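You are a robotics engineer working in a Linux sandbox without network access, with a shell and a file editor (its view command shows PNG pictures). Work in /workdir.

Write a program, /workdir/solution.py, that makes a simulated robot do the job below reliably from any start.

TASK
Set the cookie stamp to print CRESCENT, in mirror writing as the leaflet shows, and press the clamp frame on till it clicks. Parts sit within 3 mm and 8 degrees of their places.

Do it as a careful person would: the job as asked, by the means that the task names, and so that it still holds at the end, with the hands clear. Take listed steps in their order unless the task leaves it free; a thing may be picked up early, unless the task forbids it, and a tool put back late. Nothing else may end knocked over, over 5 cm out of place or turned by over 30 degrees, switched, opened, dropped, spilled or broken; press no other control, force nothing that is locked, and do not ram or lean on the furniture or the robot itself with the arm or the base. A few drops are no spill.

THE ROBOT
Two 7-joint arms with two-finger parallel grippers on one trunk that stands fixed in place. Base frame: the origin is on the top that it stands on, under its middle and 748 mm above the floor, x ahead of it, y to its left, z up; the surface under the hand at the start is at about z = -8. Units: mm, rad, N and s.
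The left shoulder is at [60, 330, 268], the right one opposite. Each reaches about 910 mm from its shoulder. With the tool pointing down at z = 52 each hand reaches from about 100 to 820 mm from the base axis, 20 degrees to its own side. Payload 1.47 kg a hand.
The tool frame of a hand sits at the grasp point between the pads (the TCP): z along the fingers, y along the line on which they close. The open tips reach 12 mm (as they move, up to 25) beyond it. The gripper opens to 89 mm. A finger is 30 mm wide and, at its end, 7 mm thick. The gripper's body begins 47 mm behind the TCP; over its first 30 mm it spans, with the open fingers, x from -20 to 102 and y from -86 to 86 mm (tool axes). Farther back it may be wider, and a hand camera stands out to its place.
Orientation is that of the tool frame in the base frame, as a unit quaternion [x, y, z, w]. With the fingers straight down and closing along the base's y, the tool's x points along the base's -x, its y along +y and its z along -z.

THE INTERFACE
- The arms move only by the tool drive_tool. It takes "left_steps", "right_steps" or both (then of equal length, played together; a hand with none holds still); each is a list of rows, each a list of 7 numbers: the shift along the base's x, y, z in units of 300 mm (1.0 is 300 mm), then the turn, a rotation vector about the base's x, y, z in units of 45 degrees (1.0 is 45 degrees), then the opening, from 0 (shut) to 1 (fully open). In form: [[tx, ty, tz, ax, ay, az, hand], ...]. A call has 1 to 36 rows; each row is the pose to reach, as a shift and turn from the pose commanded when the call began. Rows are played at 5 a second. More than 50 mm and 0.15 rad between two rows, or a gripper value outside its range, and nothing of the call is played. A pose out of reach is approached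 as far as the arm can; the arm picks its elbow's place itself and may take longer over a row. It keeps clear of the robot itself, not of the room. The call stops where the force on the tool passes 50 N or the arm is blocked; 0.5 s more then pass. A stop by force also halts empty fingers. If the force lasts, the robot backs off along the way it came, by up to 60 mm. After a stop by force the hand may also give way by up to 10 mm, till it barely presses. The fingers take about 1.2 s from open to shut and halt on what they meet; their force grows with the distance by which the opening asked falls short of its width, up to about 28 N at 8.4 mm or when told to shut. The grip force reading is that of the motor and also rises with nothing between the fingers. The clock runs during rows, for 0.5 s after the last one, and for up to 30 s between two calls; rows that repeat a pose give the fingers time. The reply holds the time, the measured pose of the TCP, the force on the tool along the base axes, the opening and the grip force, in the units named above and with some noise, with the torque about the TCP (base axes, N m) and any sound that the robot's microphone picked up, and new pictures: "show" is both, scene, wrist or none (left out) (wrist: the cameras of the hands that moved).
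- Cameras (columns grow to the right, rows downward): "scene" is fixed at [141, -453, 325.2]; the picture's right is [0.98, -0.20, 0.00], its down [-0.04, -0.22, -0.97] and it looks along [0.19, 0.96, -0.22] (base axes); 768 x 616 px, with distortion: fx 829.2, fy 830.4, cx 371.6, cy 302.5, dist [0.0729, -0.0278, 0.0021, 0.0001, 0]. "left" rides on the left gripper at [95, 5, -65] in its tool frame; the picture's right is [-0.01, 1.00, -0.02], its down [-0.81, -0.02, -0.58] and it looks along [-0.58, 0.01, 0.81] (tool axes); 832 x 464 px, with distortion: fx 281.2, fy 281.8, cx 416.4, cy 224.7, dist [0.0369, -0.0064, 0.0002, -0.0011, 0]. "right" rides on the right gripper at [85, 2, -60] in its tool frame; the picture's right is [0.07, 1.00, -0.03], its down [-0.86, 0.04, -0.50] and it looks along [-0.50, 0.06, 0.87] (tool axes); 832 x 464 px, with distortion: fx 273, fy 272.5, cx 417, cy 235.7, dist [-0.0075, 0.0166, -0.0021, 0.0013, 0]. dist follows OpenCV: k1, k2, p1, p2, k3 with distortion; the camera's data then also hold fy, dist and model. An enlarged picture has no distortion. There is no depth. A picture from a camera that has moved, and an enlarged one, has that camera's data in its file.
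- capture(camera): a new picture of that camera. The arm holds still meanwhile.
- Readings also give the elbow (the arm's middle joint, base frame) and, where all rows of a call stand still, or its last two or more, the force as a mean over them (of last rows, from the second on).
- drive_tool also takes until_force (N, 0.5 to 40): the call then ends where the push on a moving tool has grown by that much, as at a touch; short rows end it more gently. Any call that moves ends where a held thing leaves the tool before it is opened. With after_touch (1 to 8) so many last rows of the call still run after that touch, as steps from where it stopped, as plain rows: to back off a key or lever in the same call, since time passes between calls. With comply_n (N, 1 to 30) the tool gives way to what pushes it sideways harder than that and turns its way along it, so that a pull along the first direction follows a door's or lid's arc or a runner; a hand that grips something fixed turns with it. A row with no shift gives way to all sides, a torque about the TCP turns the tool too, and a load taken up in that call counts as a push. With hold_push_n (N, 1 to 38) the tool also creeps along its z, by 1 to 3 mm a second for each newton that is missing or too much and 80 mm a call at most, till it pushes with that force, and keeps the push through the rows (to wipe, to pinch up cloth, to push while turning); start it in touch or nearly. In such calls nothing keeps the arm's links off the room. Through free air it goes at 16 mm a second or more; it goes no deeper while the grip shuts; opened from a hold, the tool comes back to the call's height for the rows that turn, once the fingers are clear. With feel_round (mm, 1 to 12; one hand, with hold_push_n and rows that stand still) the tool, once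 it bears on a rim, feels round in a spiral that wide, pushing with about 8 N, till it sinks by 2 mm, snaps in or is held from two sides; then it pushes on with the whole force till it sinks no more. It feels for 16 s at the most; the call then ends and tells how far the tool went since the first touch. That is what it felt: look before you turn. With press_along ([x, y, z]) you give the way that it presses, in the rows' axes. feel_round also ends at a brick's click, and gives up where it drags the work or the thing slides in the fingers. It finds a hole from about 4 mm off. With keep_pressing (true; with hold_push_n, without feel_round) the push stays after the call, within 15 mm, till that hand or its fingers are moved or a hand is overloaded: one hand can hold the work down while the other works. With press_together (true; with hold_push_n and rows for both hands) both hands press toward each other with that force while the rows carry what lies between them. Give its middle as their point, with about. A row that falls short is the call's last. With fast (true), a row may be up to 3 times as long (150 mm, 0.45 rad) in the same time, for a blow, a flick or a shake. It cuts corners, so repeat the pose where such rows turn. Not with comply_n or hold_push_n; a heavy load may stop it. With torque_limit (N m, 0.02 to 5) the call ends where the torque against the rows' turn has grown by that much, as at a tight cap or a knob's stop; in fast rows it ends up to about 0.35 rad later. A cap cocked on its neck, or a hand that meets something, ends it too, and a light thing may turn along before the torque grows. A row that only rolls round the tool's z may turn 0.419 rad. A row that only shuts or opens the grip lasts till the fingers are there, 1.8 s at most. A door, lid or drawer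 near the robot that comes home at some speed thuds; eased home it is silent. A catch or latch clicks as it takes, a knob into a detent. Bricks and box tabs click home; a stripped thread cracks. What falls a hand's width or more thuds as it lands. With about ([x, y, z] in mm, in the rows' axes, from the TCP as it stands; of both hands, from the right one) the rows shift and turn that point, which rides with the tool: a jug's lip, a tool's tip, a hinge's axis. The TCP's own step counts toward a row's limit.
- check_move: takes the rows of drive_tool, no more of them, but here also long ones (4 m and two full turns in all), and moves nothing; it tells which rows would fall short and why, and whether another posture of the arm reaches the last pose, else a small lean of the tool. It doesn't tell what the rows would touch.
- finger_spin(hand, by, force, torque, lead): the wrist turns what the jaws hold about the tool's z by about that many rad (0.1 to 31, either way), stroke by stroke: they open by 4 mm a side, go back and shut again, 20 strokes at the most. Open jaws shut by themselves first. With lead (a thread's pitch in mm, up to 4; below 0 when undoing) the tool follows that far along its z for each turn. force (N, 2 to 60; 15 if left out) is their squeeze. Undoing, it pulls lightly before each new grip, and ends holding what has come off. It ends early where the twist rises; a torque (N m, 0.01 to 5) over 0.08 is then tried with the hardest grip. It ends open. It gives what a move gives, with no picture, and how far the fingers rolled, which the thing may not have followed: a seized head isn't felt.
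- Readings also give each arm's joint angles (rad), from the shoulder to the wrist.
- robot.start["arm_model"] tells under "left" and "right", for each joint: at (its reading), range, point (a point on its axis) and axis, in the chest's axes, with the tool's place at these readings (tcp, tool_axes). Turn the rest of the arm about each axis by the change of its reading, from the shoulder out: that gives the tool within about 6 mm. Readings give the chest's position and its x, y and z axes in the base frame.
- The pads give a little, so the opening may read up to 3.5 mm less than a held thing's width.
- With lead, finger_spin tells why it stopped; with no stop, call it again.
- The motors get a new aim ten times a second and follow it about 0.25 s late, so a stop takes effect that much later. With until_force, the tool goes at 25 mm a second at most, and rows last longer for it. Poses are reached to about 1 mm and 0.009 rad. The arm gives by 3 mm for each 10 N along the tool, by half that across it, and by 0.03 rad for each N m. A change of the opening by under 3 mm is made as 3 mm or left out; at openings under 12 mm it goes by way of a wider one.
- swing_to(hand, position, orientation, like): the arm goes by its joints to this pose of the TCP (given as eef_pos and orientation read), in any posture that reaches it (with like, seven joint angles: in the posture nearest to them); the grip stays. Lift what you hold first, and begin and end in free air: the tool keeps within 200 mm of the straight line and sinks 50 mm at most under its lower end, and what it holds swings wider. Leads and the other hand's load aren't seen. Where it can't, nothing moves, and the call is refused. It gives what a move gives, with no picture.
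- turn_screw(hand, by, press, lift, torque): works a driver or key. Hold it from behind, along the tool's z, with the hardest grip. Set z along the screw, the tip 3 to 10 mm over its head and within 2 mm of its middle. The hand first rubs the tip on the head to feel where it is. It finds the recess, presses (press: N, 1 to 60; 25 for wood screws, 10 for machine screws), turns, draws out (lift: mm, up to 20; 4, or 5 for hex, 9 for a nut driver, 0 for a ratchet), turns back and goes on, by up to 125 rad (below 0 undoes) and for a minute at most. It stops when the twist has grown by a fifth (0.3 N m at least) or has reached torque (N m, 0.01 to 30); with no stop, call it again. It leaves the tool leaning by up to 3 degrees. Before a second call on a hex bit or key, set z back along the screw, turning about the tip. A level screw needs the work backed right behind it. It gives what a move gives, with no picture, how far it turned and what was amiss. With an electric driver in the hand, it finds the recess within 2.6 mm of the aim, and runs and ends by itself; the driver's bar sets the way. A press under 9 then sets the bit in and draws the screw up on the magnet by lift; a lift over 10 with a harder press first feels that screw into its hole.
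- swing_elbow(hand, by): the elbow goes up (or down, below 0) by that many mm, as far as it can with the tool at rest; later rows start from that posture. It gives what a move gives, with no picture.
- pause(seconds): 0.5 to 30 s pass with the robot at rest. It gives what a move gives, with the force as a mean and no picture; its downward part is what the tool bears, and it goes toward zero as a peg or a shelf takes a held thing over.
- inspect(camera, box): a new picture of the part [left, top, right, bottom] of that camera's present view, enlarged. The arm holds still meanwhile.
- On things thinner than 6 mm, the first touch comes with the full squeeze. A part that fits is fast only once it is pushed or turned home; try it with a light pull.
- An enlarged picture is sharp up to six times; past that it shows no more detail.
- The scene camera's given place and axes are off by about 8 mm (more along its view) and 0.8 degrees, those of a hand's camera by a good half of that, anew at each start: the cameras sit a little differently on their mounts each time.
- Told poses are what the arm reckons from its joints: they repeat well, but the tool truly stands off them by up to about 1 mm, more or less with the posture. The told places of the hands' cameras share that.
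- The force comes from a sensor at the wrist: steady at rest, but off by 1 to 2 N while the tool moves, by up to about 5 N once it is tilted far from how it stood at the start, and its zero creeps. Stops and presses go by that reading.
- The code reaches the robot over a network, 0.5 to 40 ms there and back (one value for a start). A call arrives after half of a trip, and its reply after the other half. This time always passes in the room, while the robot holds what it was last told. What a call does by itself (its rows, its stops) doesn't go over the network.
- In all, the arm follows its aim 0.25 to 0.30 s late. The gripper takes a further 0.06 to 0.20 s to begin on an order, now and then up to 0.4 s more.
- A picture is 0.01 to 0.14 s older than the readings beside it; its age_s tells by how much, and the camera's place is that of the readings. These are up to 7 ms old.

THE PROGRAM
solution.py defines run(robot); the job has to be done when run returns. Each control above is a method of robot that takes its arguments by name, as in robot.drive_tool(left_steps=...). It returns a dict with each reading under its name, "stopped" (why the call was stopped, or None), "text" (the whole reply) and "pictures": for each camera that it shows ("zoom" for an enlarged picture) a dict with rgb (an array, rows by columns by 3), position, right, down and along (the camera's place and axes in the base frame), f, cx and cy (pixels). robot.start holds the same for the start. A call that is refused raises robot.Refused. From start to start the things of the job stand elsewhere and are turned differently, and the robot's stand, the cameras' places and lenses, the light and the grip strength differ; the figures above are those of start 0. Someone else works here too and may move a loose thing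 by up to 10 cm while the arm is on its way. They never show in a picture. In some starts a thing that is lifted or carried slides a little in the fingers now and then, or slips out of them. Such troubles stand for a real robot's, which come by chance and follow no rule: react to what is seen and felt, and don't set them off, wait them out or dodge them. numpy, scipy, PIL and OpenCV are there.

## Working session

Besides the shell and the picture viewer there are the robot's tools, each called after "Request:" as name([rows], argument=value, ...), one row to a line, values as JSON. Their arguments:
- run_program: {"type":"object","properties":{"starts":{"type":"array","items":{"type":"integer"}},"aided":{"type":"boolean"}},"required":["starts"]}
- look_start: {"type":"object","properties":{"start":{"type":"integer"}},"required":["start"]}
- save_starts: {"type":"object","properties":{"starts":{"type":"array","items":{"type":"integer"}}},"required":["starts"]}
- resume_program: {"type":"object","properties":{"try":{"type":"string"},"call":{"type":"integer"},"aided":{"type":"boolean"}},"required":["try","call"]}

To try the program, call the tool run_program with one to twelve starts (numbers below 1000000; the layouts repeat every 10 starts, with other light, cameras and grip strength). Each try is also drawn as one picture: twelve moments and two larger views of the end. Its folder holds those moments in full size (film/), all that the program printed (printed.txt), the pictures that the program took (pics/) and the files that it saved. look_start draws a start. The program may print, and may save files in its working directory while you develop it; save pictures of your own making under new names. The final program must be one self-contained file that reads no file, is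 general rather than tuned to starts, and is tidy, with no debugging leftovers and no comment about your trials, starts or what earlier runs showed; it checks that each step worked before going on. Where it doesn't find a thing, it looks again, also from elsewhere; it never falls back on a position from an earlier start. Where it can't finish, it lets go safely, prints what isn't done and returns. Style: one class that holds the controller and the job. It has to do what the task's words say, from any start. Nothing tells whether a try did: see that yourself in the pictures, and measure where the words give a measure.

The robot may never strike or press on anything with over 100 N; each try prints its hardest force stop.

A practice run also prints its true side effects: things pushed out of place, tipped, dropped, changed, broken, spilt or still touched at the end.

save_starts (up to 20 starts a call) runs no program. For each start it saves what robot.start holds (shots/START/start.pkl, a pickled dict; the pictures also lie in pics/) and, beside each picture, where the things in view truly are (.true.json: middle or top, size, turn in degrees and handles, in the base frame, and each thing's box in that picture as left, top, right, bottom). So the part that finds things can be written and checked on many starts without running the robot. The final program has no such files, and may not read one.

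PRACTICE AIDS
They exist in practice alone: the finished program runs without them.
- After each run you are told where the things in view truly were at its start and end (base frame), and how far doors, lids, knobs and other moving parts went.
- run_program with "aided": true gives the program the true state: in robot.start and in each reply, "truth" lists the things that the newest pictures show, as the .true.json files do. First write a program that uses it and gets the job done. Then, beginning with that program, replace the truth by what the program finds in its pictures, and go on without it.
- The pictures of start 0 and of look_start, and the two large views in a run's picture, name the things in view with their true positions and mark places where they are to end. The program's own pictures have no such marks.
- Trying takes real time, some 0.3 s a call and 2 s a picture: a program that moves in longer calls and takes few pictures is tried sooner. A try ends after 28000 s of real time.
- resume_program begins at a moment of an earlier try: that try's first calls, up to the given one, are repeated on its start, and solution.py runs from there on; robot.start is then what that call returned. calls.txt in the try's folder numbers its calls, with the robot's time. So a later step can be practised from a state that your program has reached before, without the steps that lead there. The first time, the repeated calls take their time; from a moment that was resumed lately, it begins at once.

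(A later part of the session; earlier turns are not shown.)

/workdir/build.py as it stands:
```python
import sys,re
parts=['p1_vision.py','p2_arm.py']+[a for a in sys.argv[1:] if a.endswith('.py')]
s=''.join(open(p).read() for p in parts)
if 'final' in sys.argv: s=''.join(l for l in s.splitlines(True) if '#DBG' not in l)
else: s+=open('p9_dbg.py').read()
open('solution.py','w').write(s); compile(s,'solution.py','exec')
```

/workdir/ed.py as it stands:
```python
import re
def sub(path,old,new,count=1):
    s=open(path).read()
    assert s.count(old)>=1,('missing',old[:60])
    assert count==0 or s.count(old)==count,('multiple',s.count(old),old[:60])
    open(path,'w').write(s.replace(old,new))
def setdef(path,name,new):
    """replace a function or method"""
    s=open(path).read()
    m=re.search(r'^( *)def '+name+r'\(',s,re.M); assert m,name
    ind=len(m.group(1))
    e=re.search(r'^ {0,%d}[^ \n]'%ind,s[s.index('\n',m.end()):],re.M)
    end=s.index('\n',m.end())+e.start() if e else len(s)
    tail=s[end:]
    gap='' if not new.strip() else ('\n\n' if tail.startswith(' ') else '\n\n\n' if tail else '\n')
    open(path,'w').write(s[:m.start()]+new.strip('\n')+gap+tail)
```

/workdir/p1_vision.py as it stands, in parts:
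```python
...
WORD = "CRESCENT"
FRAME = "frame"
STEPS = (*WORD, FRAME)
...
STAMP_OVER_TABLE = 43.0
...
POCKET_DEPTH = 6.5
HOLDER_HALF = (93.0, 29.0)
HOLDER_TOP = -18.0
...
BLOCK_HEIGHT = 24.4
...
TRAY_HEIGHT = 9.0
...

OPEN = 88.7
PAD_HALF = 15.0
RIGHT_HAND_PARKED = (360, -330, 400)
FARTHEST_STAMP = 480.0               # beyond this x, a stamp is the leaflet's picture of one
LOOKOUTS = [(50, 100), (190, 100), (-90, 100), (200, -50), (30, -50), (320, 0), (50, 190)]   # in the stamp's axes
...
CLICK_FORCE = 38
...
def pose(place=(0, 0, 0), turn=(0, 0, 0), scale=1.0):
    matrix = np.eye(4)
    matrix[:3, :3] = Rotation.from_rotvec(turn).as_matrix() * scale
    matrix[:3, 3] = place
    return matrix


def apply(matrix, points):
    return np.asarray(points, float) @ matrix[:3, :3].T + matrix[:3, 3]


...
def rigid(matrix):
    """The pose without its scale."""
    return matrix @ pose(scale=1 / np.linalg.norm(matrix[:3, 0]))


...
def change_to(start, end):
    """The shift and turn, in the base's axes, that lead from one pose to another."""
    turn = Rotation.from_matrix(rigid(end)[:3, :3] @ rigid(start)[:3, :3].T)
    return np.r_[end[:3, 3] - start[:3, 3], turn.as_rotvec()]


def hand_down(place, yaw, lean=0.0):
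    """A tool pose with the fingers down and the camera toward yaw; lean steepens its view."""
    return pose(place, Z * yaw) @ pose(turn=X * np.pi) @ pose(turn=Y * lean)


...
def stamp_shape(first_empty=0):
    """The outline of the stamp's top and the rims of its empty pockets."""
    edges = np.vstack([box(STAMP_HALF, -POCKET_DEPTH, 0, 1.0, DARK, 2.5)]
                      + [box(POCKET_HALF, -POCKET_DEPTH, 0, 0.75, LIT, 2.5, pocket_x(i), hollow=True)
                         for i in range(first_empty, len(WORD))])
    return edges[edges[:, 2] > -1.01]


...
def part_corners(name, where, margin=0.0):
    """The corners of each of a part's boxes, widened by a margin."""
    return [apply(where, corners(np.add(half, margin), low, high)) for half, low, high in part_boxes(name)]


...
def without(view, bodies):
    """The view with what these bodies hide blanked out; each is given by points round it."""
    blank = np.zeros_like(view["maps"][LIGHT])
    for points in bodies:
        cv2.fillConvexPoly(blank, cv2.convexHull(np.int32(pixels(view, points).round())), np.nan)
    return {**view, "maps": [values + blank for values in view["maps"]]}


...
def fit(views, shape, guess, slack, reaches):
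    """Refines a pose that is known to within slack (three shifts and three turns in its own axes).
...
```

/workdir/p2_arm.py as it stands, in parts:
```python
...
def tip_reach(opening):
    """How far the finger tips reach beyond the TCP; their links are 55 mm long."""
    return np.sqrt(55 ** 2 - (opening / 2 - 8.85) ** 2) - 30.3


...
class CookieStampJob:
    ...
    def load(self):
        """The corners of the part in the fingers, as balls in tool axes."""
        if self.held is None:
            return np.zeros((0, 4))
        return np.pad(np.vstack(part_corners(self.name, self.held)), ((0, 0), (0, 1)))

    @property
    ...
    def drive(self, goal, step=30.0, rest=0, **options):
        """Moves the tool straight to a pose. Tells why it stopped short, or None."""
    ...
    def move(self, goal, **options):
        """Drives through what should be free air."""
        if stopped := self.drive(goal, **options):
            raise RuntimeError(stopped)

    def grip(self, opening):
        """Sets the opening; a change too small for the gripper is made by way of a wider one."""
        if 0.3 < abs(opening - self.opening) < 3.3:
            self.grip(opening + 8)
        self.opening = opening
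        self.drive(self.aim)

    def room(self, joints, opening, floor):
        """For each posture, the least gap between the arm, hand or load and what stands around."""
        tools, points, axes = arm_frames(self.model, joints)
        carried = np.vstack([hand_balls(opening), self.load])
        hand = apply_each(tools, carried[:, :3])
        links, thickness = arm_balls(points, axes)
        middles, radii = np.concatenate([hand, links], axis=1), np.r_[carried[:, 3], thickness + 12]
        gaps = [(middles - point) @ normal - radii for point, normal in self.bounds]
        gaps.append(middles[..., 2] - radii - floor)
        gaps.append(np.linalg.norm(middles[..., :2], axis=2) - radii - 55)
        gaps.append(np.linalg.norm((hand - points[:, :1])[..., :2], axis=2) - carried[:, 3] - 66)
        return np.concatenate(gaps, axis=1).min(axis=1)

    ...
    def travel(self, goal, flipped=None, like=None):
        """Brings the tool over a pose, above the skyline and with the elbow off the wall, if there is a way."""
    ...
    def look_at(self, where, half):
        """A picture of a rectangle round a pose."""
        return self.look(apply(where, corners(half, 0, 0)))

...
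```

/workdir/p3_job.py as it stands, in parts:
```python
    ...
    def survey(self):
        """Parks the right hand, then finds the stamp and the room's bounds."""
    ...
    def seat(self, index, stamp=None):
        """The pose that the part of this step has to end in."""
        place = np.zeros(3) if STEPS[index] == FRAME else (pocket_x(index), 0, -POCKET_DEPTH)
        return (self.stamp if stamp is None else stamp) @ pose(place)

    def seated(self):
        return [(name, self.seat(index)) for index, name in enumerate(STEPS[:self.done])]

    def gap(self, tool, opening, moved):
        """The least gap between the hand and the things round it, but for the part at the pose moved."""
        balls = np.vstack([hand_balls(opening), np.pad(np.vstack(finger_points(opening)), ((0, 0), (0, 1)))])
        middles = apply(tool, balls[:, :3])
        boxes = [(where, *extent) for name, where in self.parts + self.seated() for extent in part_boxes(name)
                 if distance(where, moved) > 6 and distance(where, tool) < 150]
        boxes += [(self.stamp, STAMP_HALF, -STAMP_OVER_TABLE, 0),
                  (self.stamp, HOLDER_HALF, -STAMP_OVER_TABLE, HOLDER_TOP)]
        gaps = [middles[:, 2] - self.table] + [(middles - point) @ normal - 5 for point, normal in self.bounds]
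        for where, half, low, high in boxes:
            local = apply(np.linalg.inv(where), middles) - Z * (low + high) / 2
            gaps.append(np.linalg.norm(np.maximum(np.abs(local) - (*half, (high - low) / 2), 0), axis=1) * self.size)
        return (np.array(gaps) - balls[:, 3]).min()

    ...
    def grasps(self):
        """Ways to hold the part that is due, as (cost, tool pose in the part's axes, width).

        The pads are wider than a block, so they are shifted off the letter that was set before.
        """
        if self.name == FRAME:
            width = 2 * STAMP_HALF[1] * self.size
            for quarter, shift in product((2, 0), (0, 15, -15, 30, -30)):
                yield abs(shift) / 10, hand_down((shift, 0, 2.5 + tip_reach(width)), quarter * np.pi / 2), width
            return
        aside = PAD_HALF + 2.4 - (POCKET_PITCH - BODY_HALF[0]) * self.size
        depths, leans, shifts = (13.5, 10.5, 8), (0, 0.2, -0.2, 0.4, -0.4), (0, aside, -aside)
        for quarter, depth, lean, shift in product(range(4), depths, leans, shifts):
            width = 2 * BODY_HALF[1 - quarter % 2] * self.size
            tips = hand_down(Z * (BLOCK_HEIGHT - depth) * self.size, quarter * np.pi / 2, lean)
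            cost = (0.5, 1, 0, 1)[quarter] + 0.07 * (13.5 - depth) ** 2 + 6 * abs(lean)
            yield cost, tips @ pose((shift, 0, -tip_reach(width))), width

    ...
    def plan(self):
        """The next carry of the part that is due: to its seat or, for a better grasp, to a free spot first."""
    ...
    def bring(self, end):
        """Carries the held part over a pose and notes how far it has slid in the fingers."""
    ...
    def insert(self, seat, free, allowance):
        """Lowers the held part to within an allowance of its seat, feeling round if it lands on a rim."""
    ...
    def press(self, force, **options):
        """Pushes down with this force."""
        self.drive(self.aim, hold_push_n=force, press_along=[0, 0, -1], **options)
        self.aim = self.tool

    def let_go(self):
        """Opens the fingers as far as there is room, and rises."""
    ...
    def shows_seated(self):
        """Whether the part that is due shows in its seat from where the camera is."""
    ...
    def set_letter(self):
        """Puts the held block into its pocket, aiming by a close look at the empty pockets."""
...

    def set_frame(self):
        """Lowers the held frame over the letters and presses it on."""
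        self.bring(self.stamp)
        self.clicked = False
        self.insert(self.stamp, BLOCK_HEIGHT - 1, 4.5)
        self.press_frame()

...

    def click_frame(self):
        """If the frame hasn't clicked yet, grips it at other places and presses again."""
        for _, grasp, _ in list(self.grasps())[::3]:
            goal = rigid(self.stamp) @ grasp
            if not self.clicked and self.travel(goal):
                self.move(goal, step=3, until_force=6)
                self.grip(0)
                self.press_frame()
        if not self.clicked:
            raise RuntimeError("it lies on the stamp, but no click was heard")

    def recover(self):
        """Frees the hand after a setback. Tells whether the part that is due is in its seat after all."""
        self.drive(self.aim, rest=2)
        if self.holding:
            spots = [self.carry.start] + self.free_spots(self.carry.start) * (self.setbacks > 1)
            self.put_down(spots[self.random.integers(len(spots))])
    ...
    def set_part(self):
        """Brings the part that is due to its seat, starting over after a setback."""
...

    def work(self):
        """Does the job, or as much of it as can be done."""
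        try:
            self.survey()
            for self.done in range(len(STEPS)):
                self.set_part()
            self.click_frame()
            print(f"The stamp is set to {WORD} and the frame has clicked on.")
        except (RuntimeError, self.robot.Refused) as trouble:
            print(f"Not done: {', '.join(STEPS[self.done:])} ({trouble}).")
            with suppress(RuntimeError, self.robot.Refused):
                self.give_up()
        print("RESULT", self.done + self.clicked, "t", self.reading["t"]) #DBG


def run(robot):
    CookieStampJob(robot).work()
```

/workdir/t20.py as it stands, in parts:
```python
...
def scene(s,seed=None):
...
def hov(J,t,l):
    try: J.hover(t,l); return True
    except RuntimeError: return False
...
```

View /workdir/v/m.png

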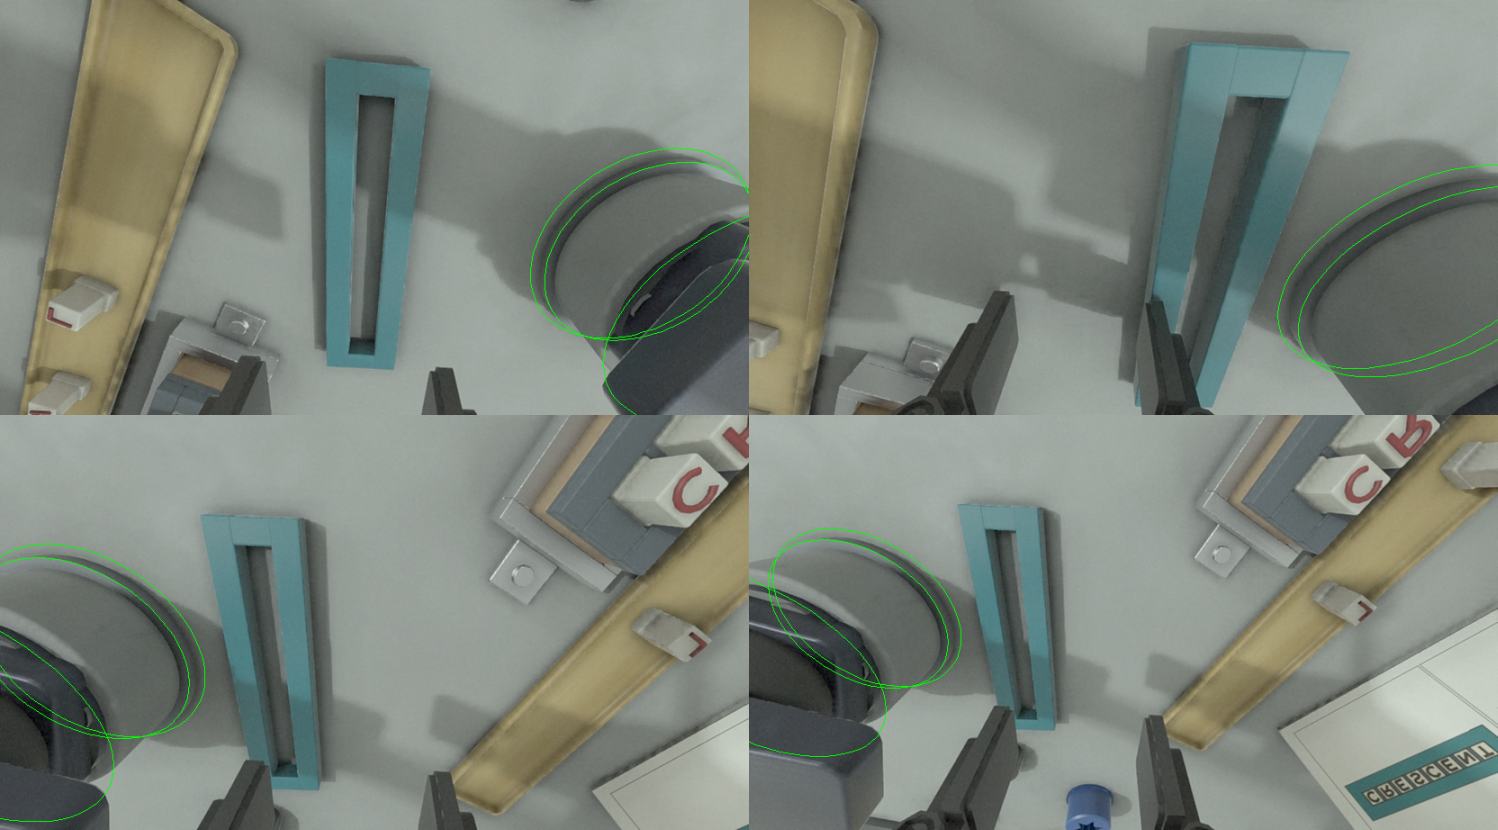

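```bash
cd /workdir && cat t20.py; grep -h -B12 -A22 "no room" runs/017_start400/trace.txt | grep -v swing | cut -c1-200
```

```text
# offline planner test on true and shuffled layouts
from t2 import *
import sys,io,contextlib
def scene(s,seed=None):
    J=setup(s); T=[t for t in TR[s] if t['name']=='letter tray'][0]
    J.tray=(M.pose([*T['centre'][:2],J.table],M.Z*np.radians(T['yaw'])),np.array(T['size'][:2])/2)
    z=J.table+M.TRAY_FLOOR*J.size
    for t in TR[s]:
        if t['name'].startswith('letter') and t['name'].endswith('block'): J.parts.append((t['name'][7].upper(),M.pose([*t['centre'][:2],z],M.Z*np.radians(t['yaw']),J.size)))
        if t['name']=='clamp frame': J.parts.append((M.FRAME,M.pose([*t['centre'][:2],J.table],M.Z*np.radians(t['yaw']),J.size)))
    if seed is not None:
        r=np.random.default_rng(seed); L=list(r.permutation(list(M.WORD)))
        J.parts=[(n,w) if n in('A','L',M.FRAME) else (str(L.pop()),w@M.pose(turn=M.Z*r.uniform(0,7))) for n,w in J.parts]
    return J
def hov(J,t,l):
    try: J.hover(t,l); return True
    except RuntimeError: return False
if __name__=='__main__':
  for s in map(int,sys.argv[1:]):
    J=scene(s%10,None if s<10 else s); t0=time.time(); out=[]
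    with contextlib.redirect_stdout(io.StringIO()):
      J.travel(M.rigid(J.stamp)@M.hand_down((0,0,120),np.pi/2,.3),True)
      pass#('FR'[int(q[0,5]>0)] if len(q) else '-' for q in [J.postures(M.rigid(J.stamp)@M.hand_down((x,y,120),np.pi/2,.3),50,J.joints)[0] for x,y in M.STATIONS]))
      J.rise=lambda:None
      n=0
      while J.done<9 and n<16:
        n+=1
        try: c=J.plan()
        except RuntimeError as e: out.append(J.name+':NONE'); J.done+=1; continue
        J.reading['left_width']=c.opening; ok=hov(J,M.rigid(c.start)@c.grasp,c.posture); q0=J.joints
        J.forget(c.start); J.held=np.linalg.inv(c.grasp)@M.pose(scale=J.size)
        ok2=hov(J,M.rigid(c.end)@c.grasp,J.joints); J.held=None
        re=M.distance(c.end,J.seat(J.done))>1
        out.append('%s%s:%.1f%s%s%s%s'%(J.name[0],'*'*int(re),c.cost,'FR'[int(q0[5]>0)],'~'*int(abs(c.grasp[2,2])<.99),'' if ok and ok2 else 'NOWAY','FLIP' if abs(q0-J.joints)[4]>1.5 else ''))
        if re: J.parts.append((J.name,c.end))
        else: J.done+=1
    print(s,*out,round(time.time()-t0),'s',flush=True)
    160.7 drive [289.1 350.9  65.5] err [-0.7  0.6 -5.7] F [-0.2, -0.5, 1.2] w 15.4 stopped in row 4 (left hand): it sank and bears again, or is held from two sides {'the left tool went since the firs
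  FEEL [-0.53  0.68 -0.06  1.44 -1.38  0.62]
    161.8 drive [289.1 350.9  65.5] err [0. 0. 0.] F [0.0, -0.2, 0.3] w 24.0  
    163.0 drive [289.8 351.  105.6] err [0.7 0.1 0.2] F [-0.2, -0.1, 0.0] w 24.0  
    pic 30 shows_seated
  check [('S', array([ 0.57, -0.32,  3.12]))]
PART C [340.37 426.73  -4.2 ] to [352.09 407.87  -4.2 ] cost 2.4 grasp [ 6.   -0.   36.19] 3.14 19.2 [ 0.75  0.3  -1.27  2.31 -2.74 -0.79  0.77]
    165.7 drive [289.7 351.  105.4] err [ 0.6  0.1 -0. ] F [-0.5, 0.0, 0.2] w 19.2  
    pic 31 take
    sees [('C', 340.0, 426.0), ('N', 342.0, 466.0)]
  seen [-0.83 -0.49 -0.    0.    0.    0.1 ] 0.92
Setback with C: there is no room for the fingers
    pic 32 set_part
    173.0 drive [340.4 432.9 105.3] err [ 0.   0.2 -0.1] F [-0.1, -0.3, 0.5] w 19.2  
PART C [339.54 426.25  -4.2 ] to [288.13 363.64  30.  ] cost 4.4 grasp [-6.   -0.   41.99] 3.14 24.2 [ 0.87  0.35 -1.39  2.33 -2.66 -0.81  0.81]
    174.4 drive [340.5 432.9 105.3] err [ 0.1  0.2 -0.1] F [0.0, -0.6, 0.3] w 24.0  
    pic 33 take
    sees [('C', 340.0, 427.0), ('N', 342.0, 466.0)]
  seen [ 0.19  0.17  0.02 -0.   -0.   -0.01] 0.95
    178.0 drive [339.8 420.6  59.1] err [-0.4  0.1 -0.7] F [-0.1, 0.0, 0.7] w 24.0  
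    180.2 drive [340.3 420.5  37.5] err [ 0.1  0.  -0.3] F [-0.1, -0.2, 0.8] w 24.0  
    pic 34 take
  before [339.74 426.41  -4.18]
  close  [339.7  426.34  -4.11] 0.92
    182.5 drive [340.5 420.6  37.7] err [ 0.3  0.1 -0.1] F [0.3, -0.2, 0.4] w 15.4  
    184.1 drive [340.2 420.4 108.9] err [-0.  -0.1  0.3] F [-0.1, -0.2, -0.3] w 15.4  
    pic 35 bring
  slide -0.6 0.77 0.62
    pic 36 set_letter
  stamp [ 0.32 -0.72  0.    0.03 -0.   -0.82] 0.84
    191.2 drive [288.4 368.8 108.2] err [-0.1  0.2 -0.2] F [0.2, -0.2, 0.3] w 15.4  
    193.1 drive [288.7 368.8  81.3] err [ 0.2  0.2 -0.1] F [-0.1, 0.0, 0.5] w 15.4  
```

```bash
cd /workdir && python3 - <<'E'
from ed import *
sub('p3_job.py','''            for quarter, shift in product((2, 0), (0, 15, -15, 30, -30)):
                yield abs(shift) / 10, hand_down((shift, 0, 2.5 + tip_reach(width)), quarter * np.pi / 2), width
            return
''','''            for lean, shift, yaw in product((0, 0.25, -0.25, 0.5, -0.5), (0, 20, -20, 40, -40, 60, -60), (np.pi, 0)):
                tips = hand_down((shift * self.size, 0, 2.5 + PAD_HALF * abs(np.sin(lean))), yaw, lean)
                yield abs(shift) / 10 + 10 * abs(lean), tips @ pose(-Z * tip_reach(width)), width
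            return
''')
sub('p3_job.py','''        The pads are wider than a block, so they are shifted off the letter that was set before.
''','''        The frame is best held by its middle. The pads are wider than a block, so on a block they
        are shifted off the letter that was set before.
''')
setdef('p3_job.py','set_letter','''
    def sight_pocket(self):
        """The seat of the held block, refined by a close look at the empty pockets."""
        view = self.look_at(self.seat(self.done), (40, 25))
        blocks = [(self.name, self.tool @ self.held)] + self.seated()
        hidden = [*view["fingers"], *(body for name, where in blocks for body in part_corners(name, where, 0.7))]
        stamp, _ = fit([without(view, hidden)], stamp_shape(self.done), self.stamp,
                       (1, 1, 0.02, 0.0005, 0.0005, 0.005), (1.5, 0.8, 0.5))
        print("  stamp", change_to(self.stamp, stamp) * (1, 1, 1, 1e3, 1e3, 1e3), round(_, 2)) #DBG
        return self.seat(self.done, stamp)
''')
setdef('p3_job.py','set_frame','''
    def put_in(self):
        """Puts the held block into its pocket, or the held frame over the letters."""
        self.bring(self.seat(self.done))
        self.clicked = False
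        if self.name == FRAME:
            self.insert(self.stamp, BLOCK_HEIGHT - 1, 4.5)
        else:
            self.insert(self.sight_pocket(), POCKET_DEPTH + 3, 0.5)
        self.let_go()
        if not self.shows_seated():
            raise RuntimeError("it doesn't show in its seat")
''')
setdef('p3_job.py','press_frame','')
setdef('p3_job.py','click_frame','''
    def click_frame(self):
        """Grips the frame by its sides and presses it down; again at other places if it doesn't click."""
        for _, grasp, width in list(self.grasps())[:10:3]:
            goal = rigid(self.stamp) @ grasp
            if self.travel(goal):
                self.move(goal, step=3, until_force=6)
                self.grip(0)
                if abs(self.reading["left_width"] - width) < 2:
                    self.press(CLICK_FORCE, rest=10)
                print("  PRESS", self.clicked) #DBG
                self.let_go()
                if self.clicked:
                    return
        raise RuntimeError("it lies on the stamp, but no click was heard")
''')
sub('p3_job.py','''        if self.name == FRAME:
            self.set_frame()
        else:
            self.set_letter()
        if not self.shows_seated():
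            raise RuntimeError("it doesn't show in its seat")
        return True
''','''        self.put_in()
        return True
''')
setdef('p3_job.py','give_up','''
    def stand_clear(self):
        """Stands what the hand may still hold on whatever is below it, lets go and rises well clear."""
        self.drive(self.aim, rest=2)
        if self.holding:
            self.drive(pose(Z * (self.table - (self.tool @ self.held)[2, 3])) @ self.aim, step=4, until_force=5)
        self.let_go()
        self.drive(pose(Z * 60) @ self.aim)
''')
setdef('p3_job.py','work','''
    def work(self):
        """Does the job, or as much of it as can be done."""
        try:
            self.survey()
            for self.done in range(len(STEPS)):
                self.set_part()
            self.click_frame()
            print(f"The stamp is set to {WORD} and the frame has clicked on.")
        except (RuntimeError, self.robot.Refused) as trouble:
            print(f"Not done: {', '.join(STEPS[self.done:])} ({trouble}).")
        if self.stamp is not None:
            with suppress(RuntimeError, self.robot.Refused):
                self.stand_clear()
        print("RESULT", self.done + self.clicked, "t", self.reading["t"]) #DBG
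''')
sub('p2_arm.py','''        """The corners of the part in the fingers, as balls in tool axes."""
        if self.held is None:
            return np.zeros((0, 4))
        return np.pad(np.vstack(part_corners(self.name, self.held)), ((0, 0), (0, 1)))
''','''        """Points on the edges of the part in the fingers, as balls in tool axes."""
        if self.held is None:
            return np.zeros((0, 4))
        edges = [np.linspace(ends[:4], ends[4:], 5) for ends in part_corners(self.name, self.held)]
        return np.pad(np.reshape(edges, (-1, 3)), ((0, 0), (0, 1)))
''')
sub('p2_arm.py','''        gaps.append(np.linalg.norm(middles[..., :2], axis=2) - radii - 55)
        gaps.append(np.linalg.norm((hand - points[:, :1])[..., :2], axis=2) - carried[:, 3] - 66)
''','''        gaps.append(np.linalg.norm(middles[..., :2], axis=2) - radii - TRUNK_RADIUS)
        gaps.append(np.linalg.norm(middles - TRUNK_LEDGE[:3], axis=2) - radii - TRUNK_LEDGE[3])
        gaps.append(np.linalg.norm((hand - points[:, :1])[..., :2], axis=2) - carried[:, 3] - ARM_BASE_RADIUS)
''')
sub('p1_vision.py','''
OPEN = 88.7
PAD_HALF = 15.0
''','''
# The robot and its way of working.
OPEN = 88.7
PAD_HALF = 15.0
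ARM_BASE_RADIUS = 66.0
TRUNK_RADIUS = 55.0
TRUNK_LEDGE = (48.0, 0.0, 88.0, 36.0)   # a ball round the plate that juts from the trunk
''')
E
python3 build.py p3_job.py; cat > t34.py <<'E'
import os; os.environ['OMP_NUM_THREADS']='1'
from t20 import *
for s in map(int,sys.argv[1:]):
    r=np.random.default_rng(s)
    for k in range(9):
        J=scene(s%10); t0=time.time()
        fr=[w for n,w in J.parts if n==M.FRAME][0]
        while True:
            a=r.uniform(0,7); w=M.pose(np.r_[np.cos(a),np.sin(a),0]*r.uniform(30,100))@fr@M.pose(turn=M.Z*r.normal(0,.1))
            if k==0 and s==7: w=M.pose((100,25,J.table),M.Z*np.radians(-72),J.size)
            P=M.apply(w,np.mgrid[-80:80:17j,-20:20:3j,0:0:1j].reshape(3,-1).T)
            loc=np.abs(M.apply(np.linalg.inv(J.stamp),P))
            if np.linalg.norm(P[:,:2],axis=1).min()>68 and ((loc[:,0]>115)|(loc[:,1]>40)).all() and np.linalg.norm(P[:,:2]-(60,330),axis=1).min()>85 and w[0,3]<fr[0,3]+10: break
        J.parts=[p for p in J.parts if p[0] in'AL']+[(M.FRAME,w)]; J.done=8
        with contextlib.redirect_stdout(io.StringIO()):
            J.travel(M.rigid(J.stamp)@M.hand_down((0,0,120),np.pi/2,.3),True); J.rise=lambda:None
            try:
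                c=J.plan(); tp=time.time()-t0
                J.reading['left_width']=c.opening; ok=hov(J,M.rigid(c.start)@c.grasp,c.posture); q0=J.joints
                J.held=np.linalg.inv(c.grasp)@M.pose(scale=J.size); J.reading['left_width']=c.width; rm=J.room(J.joints,c.width,-99)
                ok2=hov(J,M.rigid(c.end)@c.grasp,J.joints)
                res=(round(c.cost,1),c.grasp[:3,3].round(),c.grasp[2,0].round(2),ok,ok2,rm.round(),round(tp))
            except RuntimeError as e: res='NONE'
        print(s,w[:2,3].round(),res,round(time.time()-t0),flush=True)
E
python3 t34.py 7 17 > v/o1.txt & python3 t34.py 4 2 > v/o2.txt; wait; cat v/o1.txt v/o2.txt | sed 's/np.float64//g'
```

```text
7 [100.  25.] ((14.1), array([74.,  0., 30.]), (-0.48), True, True, array([1.]), 2) 2
7 [97. 37.] ((8.5), array([-63.,  -0.,  26.]), (0.0), True, True, array([6.]), 1) 1
7 [135. 104.] ((1.2), array([ 0.,  0., 26.]), (0.0), True, True, array([48.]), 0) 0
7 [113. -49.] ((9.5), array([11., -0., 30.]), (0.48), True, True, array([5.]), 2) 2
7 [103.  28.] ((13.7), array([69.,  0., 29.]), (-0.25), True, True, array([5.]), 2) 2
7 [122.  60.] ((3.9), array([-21.,   0.,  26.]), (0.0), True, True, array([15.]), 0) 0
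7 [131.  14.] ((8.5), array([-63.,   0.,  26.]), (0.0), True, True, array([13.]), 2) 2
7 [122.  75.] ((1.8), array([ 0.,  0., 26.]), (0.0), True, True, array([18.]), 0) 0
7 [61. 90.] ((4.4), array([-21.,  -0.,  26.]), (0.0), True, True, array([-7.]), 0) 0
17 [110.  68.] ((3.8), array([-21.,   0.,  26.]), (0.0), True, True, array([18.]), 0) 0
17 [114. -30.] ((10.4), array([32.,  0., 30.]), (-0.48), True, True, array([-1.]), 2) 2
17 [133. 115.] ((1.3), array([-0., -0., 26.]), (0.0), True, True, array([47.]), 0) 0
17 [ 99. -10.] ((12.1), array([53.,  0., 30.]), (-0.48), True, True, array([-4.]), 2) 2
17 [106.  -1.] ((12.1), array([53.,  0., 30.]), (-0.48), True, True, array([2.]), 2) 2
17 [140. -32.] ((6.1), array([21.,  0., 26.]), (0.0), True, True, array([24.]), 1) 1
17 [120. 113.] ((1.5), array([-0., -0., 26.]), (0.0), True, True, array([34.]), 0) 0
17 [139. -23.] ((8.8), array([11.,  0., 30.]), (-0.48), True, True, array([20.]), 2) 2
17 [119.  32.] ((8.4), array([-63.,   0.,  26.]), (0.0), True, True, array([11.]), 1) 1
4 [ 59. 159.] ((4.7), array([18., -0., 26.]), (0.0), True, True, array([15.]), 0) 1
4 [ 83. 126.] ((2.2), array([-0., -0., 26.]), (0.0), True, True, array([21.]), 0) 0
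4 [115. 109.] ((2.1), array([-0., -0., 26.]), (0.0), True, True, array([20.]), 0) 0
4 [148. 226.] ((2.6), array([ 0.,  0., 26.]), (0.0), True, True, array([13.]), 0) 0
4 [ 96. 167.] ((2.8), array([ 0.,  0., 26.]), (0.0), True, True, array([26.]), 0) 0
4 [112. 134.] ((2.2), array([-0., -0., 26.]), (0.0), True, True, array([27.]), 0) 0
4 [133.  93.] ((2.0), array([-0., -0., 26.]), (0.0), True, True, array([15.]), 0) 0
4 [131. 116.] ((1.9), array([-0., -0., 26.]), (0.0), True, True, array([36.]), 0) 0
4 [ 77. 123.] ((2.3), array([-0., -0., 26.]), (0.0), True, True, array([16.]), 0) 0
2 [162. 178.] ((1.5), array([ 0.,  0., 26.]), (0.0), True, True, array([54.]), 0) 0
2 [184. 162.] ((1.3), array([ 0.,  0., 26.]), (0.0), True, True, array([80.]), 0) 0
2 [167.  60.] ((1.8), array([-0., -0., 26.]), (0.0), True, True, array([28.]), 0) 0
2 [ 99. 138.] ((1.9), array([-0., -0., 26.]), (0.0), True, True, array([35.]), 0) 0
2 [148.  35.] ((4.2), array([-0., -0., 26.]), (0.0), True, True, array([11.]), 1) 1
2 [135. 146.] ((1.7), array([-0., -0., 26.]), (0.0), True, True, array([58.]), 0) 0
2 [180.  92.] ((1.5), array([-0., -0., 26.]), (0.0), True, True, array([45.]), 0) 0
2 [111.  96.] ((2.0), array([-0., -0., 26.]), (0.0), True, True, array([7.]), 0) 0
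2 [ 83. 136.] ((2.1), array([-0., -0., 26.]), (0.0), True, True, array([27.]), 0) 0
```

```bash
cd /workdir && python3 - <<'E'
from ed import *
sub('p3_job.py','''                  (self.stamp, HOLDER_HALF, -STAMP_OVER_TABLE, HOLDER_TOP)]
''','''                  (self.stamp, HOLDER_HALF, -STAMP_OVER_TABLE, HOLDER_TOP)]
        if self.tray is not None:
            boxes.append((*self.tray, 0, TRAY_HEIGHT * self.size))
''')
E
python3 build.py p3_job.py
```

```text
(no output)
```

Request:
run_program(starts=[407,417,420,421,422,423,425,426], aided=true)

```text
start 407: the program ran to its end; ended at 551 s after 433 calls; force stops 0; side effects: none; picture: runs/018_start407/film.png
truly, at the start (base frame, mm): letter c block middle [309.0, 273.0, 10.0], turned 39.0 degrees; letter r block middle [259.0, 33.0, 10.0], turned 72.0 degrees; letter e block middle [266.0, -17.0, 10.0], turned -11.0 degrees; letter s block middle [296.0, 177.0, 10.0], turned 134.0 degrees; letter c block middle [338.0, 343.0, 10.0], turned 147.0 degrees; letter e block middle [319.0, 312.0, 10.0], turned -14.0 degrees; letter n block middle [330.0, 395.0, 10.0], turned 148.0 degrees; letter t block middle [284.0, 96.0, 10.0], turned -154.0 degrees; clamp frame middle [148.0, 44.0, -1.0], turned -74.0 degrees; leaflet middle [502.0, 161.0, 123.0], turned -114.0 degrees; stamp block middle [222.0, 231.0, 18.0], turned -100.0 degrees; letter a block middle [300.0, 212.0, 10.0], turned -98.0 degrees; letter l block middle [284.0, 128.0, 10.0], turned 79.0 degrees; letter tray middle [296.0, 191.0, -3.0], turned -101.0 degrees
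truly, at the end (base frame, mm): letter c block middle [211.0, 167.0, 44.0], turned -100.0 degrees; letter r block middle [214.0, 186.0, 44.0], turned -100.0 degrees; letter e block middle [218.0, 204.0, 44.0], turned -100.0 degrees; letter s block middle [221.0, 222.0, 44.0], turned -100.0 degrees; letter c block middle [224.0, 240.0, 44.0], turned -100.0 degrees; letter e block middle [227.0, 258.0, 44.0], turned -100.0 degrees; letter n block middle [230.0, 276.0, 44.0], turned 80.0 degrees; letter t block middle [233.0, 294.0, 44.0], turned -100.0 degrees; clamp frame middle [222.0, 231.0, 45.0], turned -100.0 degrees; stamp block middle [222.0, 231.0, 18.0], turned -100.0 degrees; letter a block middle [300.0, 212.0, 10.0], turned -98.0 degrees; letter tray middle [296.0, 191.0, -3.0], turned -101.0 degrees; letter l block middle [284.0, 128.0, 10.0], turned 79.0 degrees; leaflet middle [502.0, 161.0, 123.0], turned -114.0 degrees; leaflet middle [404.0, -382.0, 123.0], turned -115.0 degrees; hand wheel middle [108.0, -107.0, 3.0], turned -100.0 degrees
RESULT 9 t 550.5

start 417: the program ran to its end; ended at 505 s after 386 calls; force stops 0; side effects: none; picture: runs/018_start417/film.png
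truly, at the start (base frame, mm): letter c block middle [309.0, 273.0, 10.0], turned 39.0 degrees; letter r block middle [259.0, 33.0, 10.0], turned 72.0 degrees; letter e block middle [266.0, -17.0, 10.0], turned -11.0 degrees; letter s block middle [296.0, 177.0, 10.0], turned 134.0 degrees; letter c block middle [338.0, 343.0, 10.0], turned 147.0 degrees; letter e block middle [319.0, 312.0, 10.0], turned -14.0 degrees; letter n block middle [330.0, 395.0, 10.0], turned 148.0 degrees; letter t block middle [284.0, 96.0, 10.0], turned -154.0 degrees; clamp frame middle [148.0, 44.0, -1.0], turned -74.0 degrees; leaflet middle [502.0, 161.0, 123.0], turned -114.0 degrees; letter l block middle [284.0, 128.0, 10.0], turned 79.0 degrees; letter a block middle [300.0, 212.0, 10.0], turned -98.0 degrees; letter tray middle [296.0, 191.0, -3.0], turned -101.0 degrees; stamp block middle [222.0, 231.0, 18.0], turned -100.0 degrees; star die middle [210.0, -147.0, 7.0], turned -121.0 degrees
truly, at the end (base frame, mm): letter c block middle [212.0, 168.0, 44.0], turned -99.0 degrees; letter r block middle [215.0, 186.0, 44.0], turned -100.0 degrees; letter e block middle [218.0, 204.0, 44.0], turned -100.0 degrees; letter s block middle [221.0, 222.0, 44.0], turned -99.0 degrees; letter c block middle [224.0, 241.0, 44.0], turned -99.0 degrees; letter e block middle [227.0, 259.0, 44.0], turned -99.0 degrees; letter n block middle [230.0, 276.0, 44.0], turned 80.0 degrees; letter t block middle [233.0, 294.0, 44.0], turned -99.0 degrees; clamp frame middle [222.0, 231.0, 45.0], turned -99.0 degrees; stamp block middle [222.0, 231.0, 18.0], turned -100.0 degrees; letter a block middle [300.0, 212.0, 10.0], turned -98.0 degrees; letter tray middle [296.0, 191.0, -3.0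], turned -101.0 degrees; letter l block middle [284.0, 128.0, 10.0], turned 79.0 degrees; leaflet middle [502.0, 161.0, 123.0], turned -114.0 degrees; leaflet middle [404.0, -382.0, 123.0], turned -115.0 degrees; hand wheel middle [108.0, -107.0, 3.0], turned -100.0 degrees
RESULT 9 t 504.6

start 420: the program ran to its end; ended at 494 s after 365 calls; force stops 1, the hardest at 50 N; side effects: none; picture: runs/018_start420/film.png
truly, at the start (base frame, mm): letter c block middle [340.0, 426.0, 9.0], turned 95.0 degrees; letter r block middle [355.0, 375.0, 9.0], turned -104.0 degrees; letter e block middle [374.0, 115.0, 9.0], turned 75.0 degrees; letter s block middle [362.0, 198.0, 9.0], turned 137.0 degrees; letter c block middle [361.0, 157.0, 9.0], turned 3.0 degrees; letter e block middle [359.0, 314.0, 9.0], turned -111.0 degrees; letter n block middle [343.0, 466.0, 9.0], turned 48.0 degrees; letter t block middle [339.0, 523.0, 9.0], turned 29.0 degrees; clamp frame middle [226.0, 218.0, -2.0], turned -89.0 degrees; star die middle [343.0, -2.0, 6.0], turned -127.0 degrees; stamp block middle [289.0, 355.0, 17.0], turned -87.0 degrees; hand wheel middle [262.0, 21.0, 1.0], turned -46.0 degrees; letter a block middle [356.0, 343.0, 9.0], turned -84.0 degrees; crescent die middle [376.0, -130.0, 6.0], turned -69.0 degrees; leaflet middle [555.0, 264.0, 131.0], turned -83.0 degrees; nose collar middle [269.0, -78.0, 1.0], turned -81.0 degrees
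truly, at the end (base frame, mm): letter c block middle [289.0, 364.0, 43.0], turned -87.0 degrees; letter r block middle [292.0, 309.0, 43.0], turned -86.0 degrees; letter e block middle [291.0, 327.0, 43.0], turned -87.0 degrees; letter s block middle [290.0, 346.0, 43.0], turned 93.0 degrees; letter c block middle [293.0, 291.0, 43.0], turned -87.0 degrees; letter e block middle [288.0, 383.0, 43.0], turned -87.0 degrees; letter n block middle [287.0, 401.0, 43.0], turned -87.0 degrees; letter t block middle [286.0, 419.0, 43.0], turned -87.0 degrees; clamp frame middle [289.0, 355.0, 44.0], turned -87.0 degrees; stamp block middle [289.0, 355.0, 17.0], turned -87.0 degrees; letter a block middle [355.0, 343.0, 9.0], turned -84.0 degrees; letter tray middle [356.0, 321.0, -4.0], turned -87.0 degrees; letter l block middle [360.0, 255.0, 9.0], turned 93.0 degrees; leaflet middle [555.0, 264.0, 131.0], turned -83.0 degrees; press barrel middle [377.0, -292.0, 40.0], turned -113.0 degrees; hand wheel middle [262.0, 21.0, 1.0], turned -46.0 degrees
RESULT 9 t 493.6

start 421: the program ran to its end; ended at 390 s after 306 calls; force stops 0; side effects: none; picture: runs/018_start421/film.png
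truly, at the start (base frame, mm): letter c block middle [437.0, 236.0, 7.0], turned 21.0 degrees; letter r block middle [433.0, 137.0, 7.0], turned 136.0 degrees; letter e block middle [438.0, 432.0, 7.0], turned -177.0 degrees; letter s block middle [426.0, 399.0, 7.0], turned -156.0 degrees; letter c block middle [407.0, 72.0, 7.0], turned 177.0 degrees; letter e block middle [417.0, 371.0, 7.0], turned 70.0 degrees; letter n block middle [436.0, 305.0, 7.0], turned -66.0 degrees; letter t block middle [415.0, 112.0, 7.0], turned 30.0 degrees; clamp frame middle [224.0, 122.0, -3.0], turned -68.0 degrees; leaflet middle [600.0, 365.0, 119.0], turned -96.0 degrees; stamp block middle [294.0, 351.0, 14.0], turned -90.0 degrees; star die middle [346.0, 5.0, 6.0], turned -105.0 degrees; letter a block middle [425.0, 274.0, 7.0], turned -87.0 degrees; letter l block middle [424.0, 191.0, 7.0], turned 90.0 degrees; leaflet middle [585.0, -216.0, 119.0], turned -83.0 degrees; letter tray middle [425.0, 254.0, -4.0], turned -90.0 degrees
truly, at the end (base frame, mm): letter c block middle [295.0, 294.0, 37.0], turned -91.0 degrees; letter r block middle [295.0, 311.0, 37.0], turned -90.0 degrees; letter e block middle [295.0, 375.0, 37.0], turned -90.0 degrees; letter s block middle [295.0, 343.0, 37.0], turned 90.0 degrees; letter c block middle [295.0, 359.0, 37.0], turned -90.0 degrees; letter e block middle [295.0, 327.0, 37.0], turned -90.0 degrees; letter n block middle [295.0, 392.0, 37.0], turned -90.0 degrees; letter t block middle [295.0, 407.0, 37.0], turned -90.0 degrees; clamp frame middle [295.0, 351.0, 37.0], turned -90.0 degrees; stamp block middle [295.0, 351.0, 14.0], turned -90.0 degrees; letter a block middle [425.0, 274.0, 7.0], turned -87.0 degrees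; letter tray middle [425.0, 254.0, -4.0], turned -90.0 degrees; letter l block middle [424.0, 191.0, 7.0], turned 90.0 degrees; leaflet middle [600.0, 365.0, 119.0], turned -96.0 degrees; press barrel middle [270.0, -317.0, 41.0], turned -101.0 degrees; star die middle [346.0, 5.0, 6.0], turned -105.0 degrees
RESULT 9 t 389.5

start 422: the program ran to its end; ended at 425 s after 322 calls; force stops 0; side effects: none; picture: runs/018_start422/film.png
truly, at the start (base frame, mm): letter c block middle [376.0, 424.0, 9.0], turned -154.0 degrees; letter r block middle [378.0, 195.0, 9.0], turned 86.0 degrees; letter e block middle [373.0, 472.0, 9.0], turned -24.0 degrees; letter s block middle [350.0, 127.0, 9.0], turned 5.0 degrees; letter c block middle [355.0, 401.0, 9.0], turned 94.0 degrees; letter e block middle [373.0, 523.0, 9.0], turned 117.0 degrees; letter n block middle [365.0, 311.0, 9.0], turned 146.0 degrees; letter t block middle [350.0, 160.0, 9.0], turned 37.0 degrees; clamp frame middle [175.0, 129.0, -1.0], turned -119.0 degrees; star die middle [366.0, 2.0, 6.0], turned -111.0 degrees; leaflet middle [597.0, -196.0, 137.0], turned -89.0 degrees; crescent die middle [371.0, -118.0, 6.0], turned -100.0 degrees; leaflet middle [549.0, 355.0, 137.0], turned -98.0 degrees; stamp block middle [273.0, 369.0, 16.0], turned -89.0 degrees; hand wheel middle [241.0, 31.0, 3.0], turned -31.0 degrees; letter a block middle [362.0, 344.0, 9.0], turned -86.0 degrees
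truly, at the end (base frame, mm): letter c block middle [274.0, 378.0, 39.0], turned -89.0 degrees; letter r block middle [274.0, 328.0, 39.0], turned -89.0 degrees; letter e block middle [273.0, 394.0, 39.0], turned -89.0 degrees; letter s block middle [274.0, 362.0, 39.0], turned 91.0 degrees; letter c block middle [275.0, 312.0, 39.0], turned -89.0 degrees; letter e block middle [274.0, 345.0, 39.0], turned -89.0 degrees; letter n block middle [273.0, 410.0, 39.0], turned -89.0 degrees; letter t block middle [273.0, 427.0, 39.0], turned -90.0 degrees; clamp frame middle [274.0, 369.0, 40.0], turned -89.0 degrees; stamp block middle [274.0, 369.0, 16.0], turned -89.0 degrees; letter a block middle [362.0, 344.0, 9.0], turned -86.0 degrees; letter tray middle [362.0, 321.0, -2.0], turned -89.0 degrees; letter l block middle [363.0, 252.0, 9.0], turned 91.0 degrees; leaflet middle [549.0, 355.0, 137.0], turned -98.0 degrees; press barrel middle [352.0, -276.0, 42.0], turned -74.0 degrees; hand wheel middle [241.0, 31.0, 3.0], turned -31.0 degrees
RESULT 9 t 425.2

start 423: the program ran to its end; ended at 428 s after 332 calls; force stops 0; side effects: none; picture: runs/018_start423/film.png
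truly, at the start (base frame, mm): letter c block middle [358.0, 462.0, 8.0], turned 79.0 degrees; letter r block middle [356.0, 547.0, 8.0], turned -73.0 degrees; letter e block middle [384.0, 330.0, 8.0], turned -1.0 degrees; letter s block middle [401.0, 227.0, 8.0], turned -119.0 degrees; letter c block middle [393.0, 413.0, 8.0], turned -92.0 degrees; letter e block middle [380.0, 500.0, 8.0], turned -109.0 degrees; letter n block middle [409.0, 161.0, 8.0], turned 117.0 degrees; letter t block middle [424.0, 202.0, 8.0], turned -129.0 degrees; clamp frame middle [245.0, 161.0, -3.0], turned -102.0 degrees; stamp block middle [267.0, 369.0, 16.0], turned -84.0 degrees; letter a block middle [387.0, 378.0, 8.0], turned -77.0 degrees; star die middle [362.0, -31.0, 5.0], turned -130.0 degrees; hand wheel middle [283.0, 23.0, 1.0], turned -91.0 degrees; letter tray middle [391.0, 355.0, -5.0], turned -80.0 degrees; letter l block middle [402.0, 287.0, 8.0], turned 100.0 degrees; crescent die middle [404.0, -118.0, 5.0], turned -28.0 degrees
truly, at the end (base frame, mm): letter c block middle [267.0, 378.0, 41.0], turned -84.0 degrees; letter r block middle [272.0, 325.0, 41.0], turned -84.0 degrees; letter e block middle [270.0, 343.0, 41.0], turned -84.0 degrees; letter s block middle [268.0, 360.0, 41.0], turned -84.0 degrees; letter c block middle [274.0, 307.0, 41.0], turned -84.0 degrees; letter e block middle [264.0, 395.0, 41.0], turned -84.0 degrees; letter n block middle [263.0, 413.0, 41.0], turned 96.0 degrees; letter t block middle [261.0, 430.0, 41.0], turned -84.0 degrees; clamp frame middle [267.0, 369.0, 41.0], turned -84.0 degrees; stamp block middle [267.0, 369.0, 16.0], turned -84.0 degrees; letter a block middle [387.0, 378.0, 8.0], turned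 -77.0 degrees; letter tray middle [390.0, 355.0, -5.0], turned -80.0 degrees; letter l block middle [402.0, 287.0, 8.0], turned 100.0 degrees; leaflet middle [581.0, 327.0, 134.0], turned -83.0 degrees; press barrel middle [391.0, -258.0, 47.0], turned -37.0 degrees; hand wheel middle [283.0, 23.0, 1.0], turned -91.0 degrees
RESULT 9 t 427.9

start 425: the program ran to its end; ended at 452 s after 339 calls; force stops 0; side effects: none; picture: runs/018_start425/film.png
truly, at the start (base frame, mm): letter c block middle [362.0, 535.0, 7.0], turned -60.0 degrees; letter r block middle [386.0, 102.0, 7.0], turned -61.0 degrees; letter e block middle [380.0, 141.0, 7.0], turned -72.0 degrees; letter s block middle [375.0, 381.0, 7.0], turned 150.0 degrees; letter c block middle [382.0, 290.0, 7.0], turned 41.0 degrees; letter e block middle [365.0, 487.0, 7.0], turned 176.0 degrees; letter n block middle [374.0, 184.0, 7.0], turned 113.0 degrees; letter t block middle [372.0, 434.0, 7.0], turned -157.0 degrees; clamp frame middle [234.0, 114.0, -3.0], turned -70.0 degrees; leaflet middle [558.0, 389.0, 122.0], turned -89.0 degrees; star die middle [316.0, -2.0, 4.0], turned -71.0 degrees; letter a block middle [377.0, 326.0, 7.0], turned -83.0 degrees; stamp block middle [247.0, 359.0, 15.0], turned -86.0 degrees; crescent die middle [337.0, -104.0, 4.0], turned -96.0 degrees; hand wheel middle [240.0, -12.0, 1.0], turned -59.0 degrees; letter l block middle [383.0, 231.0, 7.0], turned 94.0 degrees
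truly, at the end (base frame, mm): letter c block middle [247.0, 367.0, 40.0], turned -86.0 degrees; letter r block middle [250.0, 315.0, 40.0], turned -86.0 degrees; letter e block middle [249.0, 332.0, 40.0], turned -86.0 degrees; letter s block middle [248.0, 349.0, 40.0], turned -86.0 degrees; letter c block middle [252.0, 298.0, 40.0], turned -85.0 degrees; letter e block middle [245.0, 384.0, 40.0], turned -86.0 degrees; letter n block middle [244.0, 402.0, 40.0], turned 94.0 degrees; letter t block middle [243.0, 420.0, 40.0], turned -86.0 degrees; clamp frame middle [247.0, 359.0, 40.0], turned -85.0 degrees; stamp block middle [247.0, 359.0, 15.0], turned -86.0 degrees; letter a block middle [377.0, 326.0, 7.0], turned -83.0 degrees; letter tray middle [379.0, 302.0, -5.0], turned -86.0 degrees; letter l block middle [383.0, 231.0, 7.0], turned 94.0 degrees; leaflet middle [558.0, 389.0, 122.0], turned -89.0 degrees; press barrel middle [359.0, -323.0, 41.0], turned -124.0 degrees; star die middle [316.0, -2.0, 4.0], turned -71.0 degrees
RESULT 9 t 451.9

start 426: the program ran to its end; ended at 416 s after 314 calls; force stops 0; side effects: none; picture: runs/018_start426/film.png
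truly, at the start (base frame, mm): letter c block middle [327.0, 397.0, 9.0], turned -74.0 degrees; letter r block middle [353.0, 175.0, 9.0], turned -36.0 degrees; letter e block middle [343.0, 231.0, 9.0], turned -131.0 degrees; letter s block middle [343.0, 450.0, 9.0], turned 82.0 degrees; letter c block middle [351.0, 126.0, 9.0], turned 6.0 degrees; letter e block middle [338.0, 514.0, 9.0], turned 146.0 degrees; letter n block middle [344.0, 305.0, 9.0], turned 55.0 degrees; letter t block middle [320.0, 478.0, 9.0], turned -22.0 degrees; clamp frame middle [214.0, 169.0, -2.0], turned -72.0 degrees; letter a block middle [341.0, 360.0, 9.0], turned -82.0 degrees; letter tray middle [343.0, 338.0, -3.0], turned -85.0 degrees; stamp block middle [265.0, 357.0, 15.0], turned -86.0 degrees; leaflet middle [541.0, 253.0, 124.0], turned -76.0 degrees; letter l block middle [349.0, 274.0, 9.0], turned 95.0 degrees; star die middle [332.0, 5.0, 6.0], turned -49.0 degrees; hand wheel middle [270.0, 38.0, 2.0], turned -102.0 degrees
truly, at the end (base frame, mm): letter c block middle [270.0, 302.0, 38.0], turned -85.0 degrees; letter r block middle [269.0, 317.0, 38.0], turned -86.0 degrees; letter e block middle [267.0, 333.0, 38.0], turned -86.0 degrees; letter s block middle [266.0, 349.0, 38.0], turned -86.0 degrees; letter c block middle [265.0, 366.0, 38.0], turned -86.0 degrees; letter e block middle [264.0, 381.0, 38.0], turned -86.0 degrees; letter n block middle [263.0, 398.0, 38.0], turned 93.0 degrees; letter t block middle [262.0, 414.0, 38.0], turned -86.0 degrees; clamp frame middle [266.0, 357.0, 38.0], turned -85.0 degrees; stamp block middle [266.0, 357.0, 15.0], turned -86.0 degrees; letter a block middle [341.0, 360.0, 9.0], turned -82.0 degrees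; letter tray middle [343.0, 338.0, -3.0], turned -85.0 degrees; letter l block middle [349.0, 274.0, 9.0], turned 95.0 degrees; leaflet middle [541.0, 253.0, 124.0], turned -76.0 degrees; hand wheel middle [270.0, 38.0, 2.0], turned -102.0 degrees; press barrel middle [342.0, -313.0, 42.0], turned -81.0 degrees
RESULT 9 t 415.8
```

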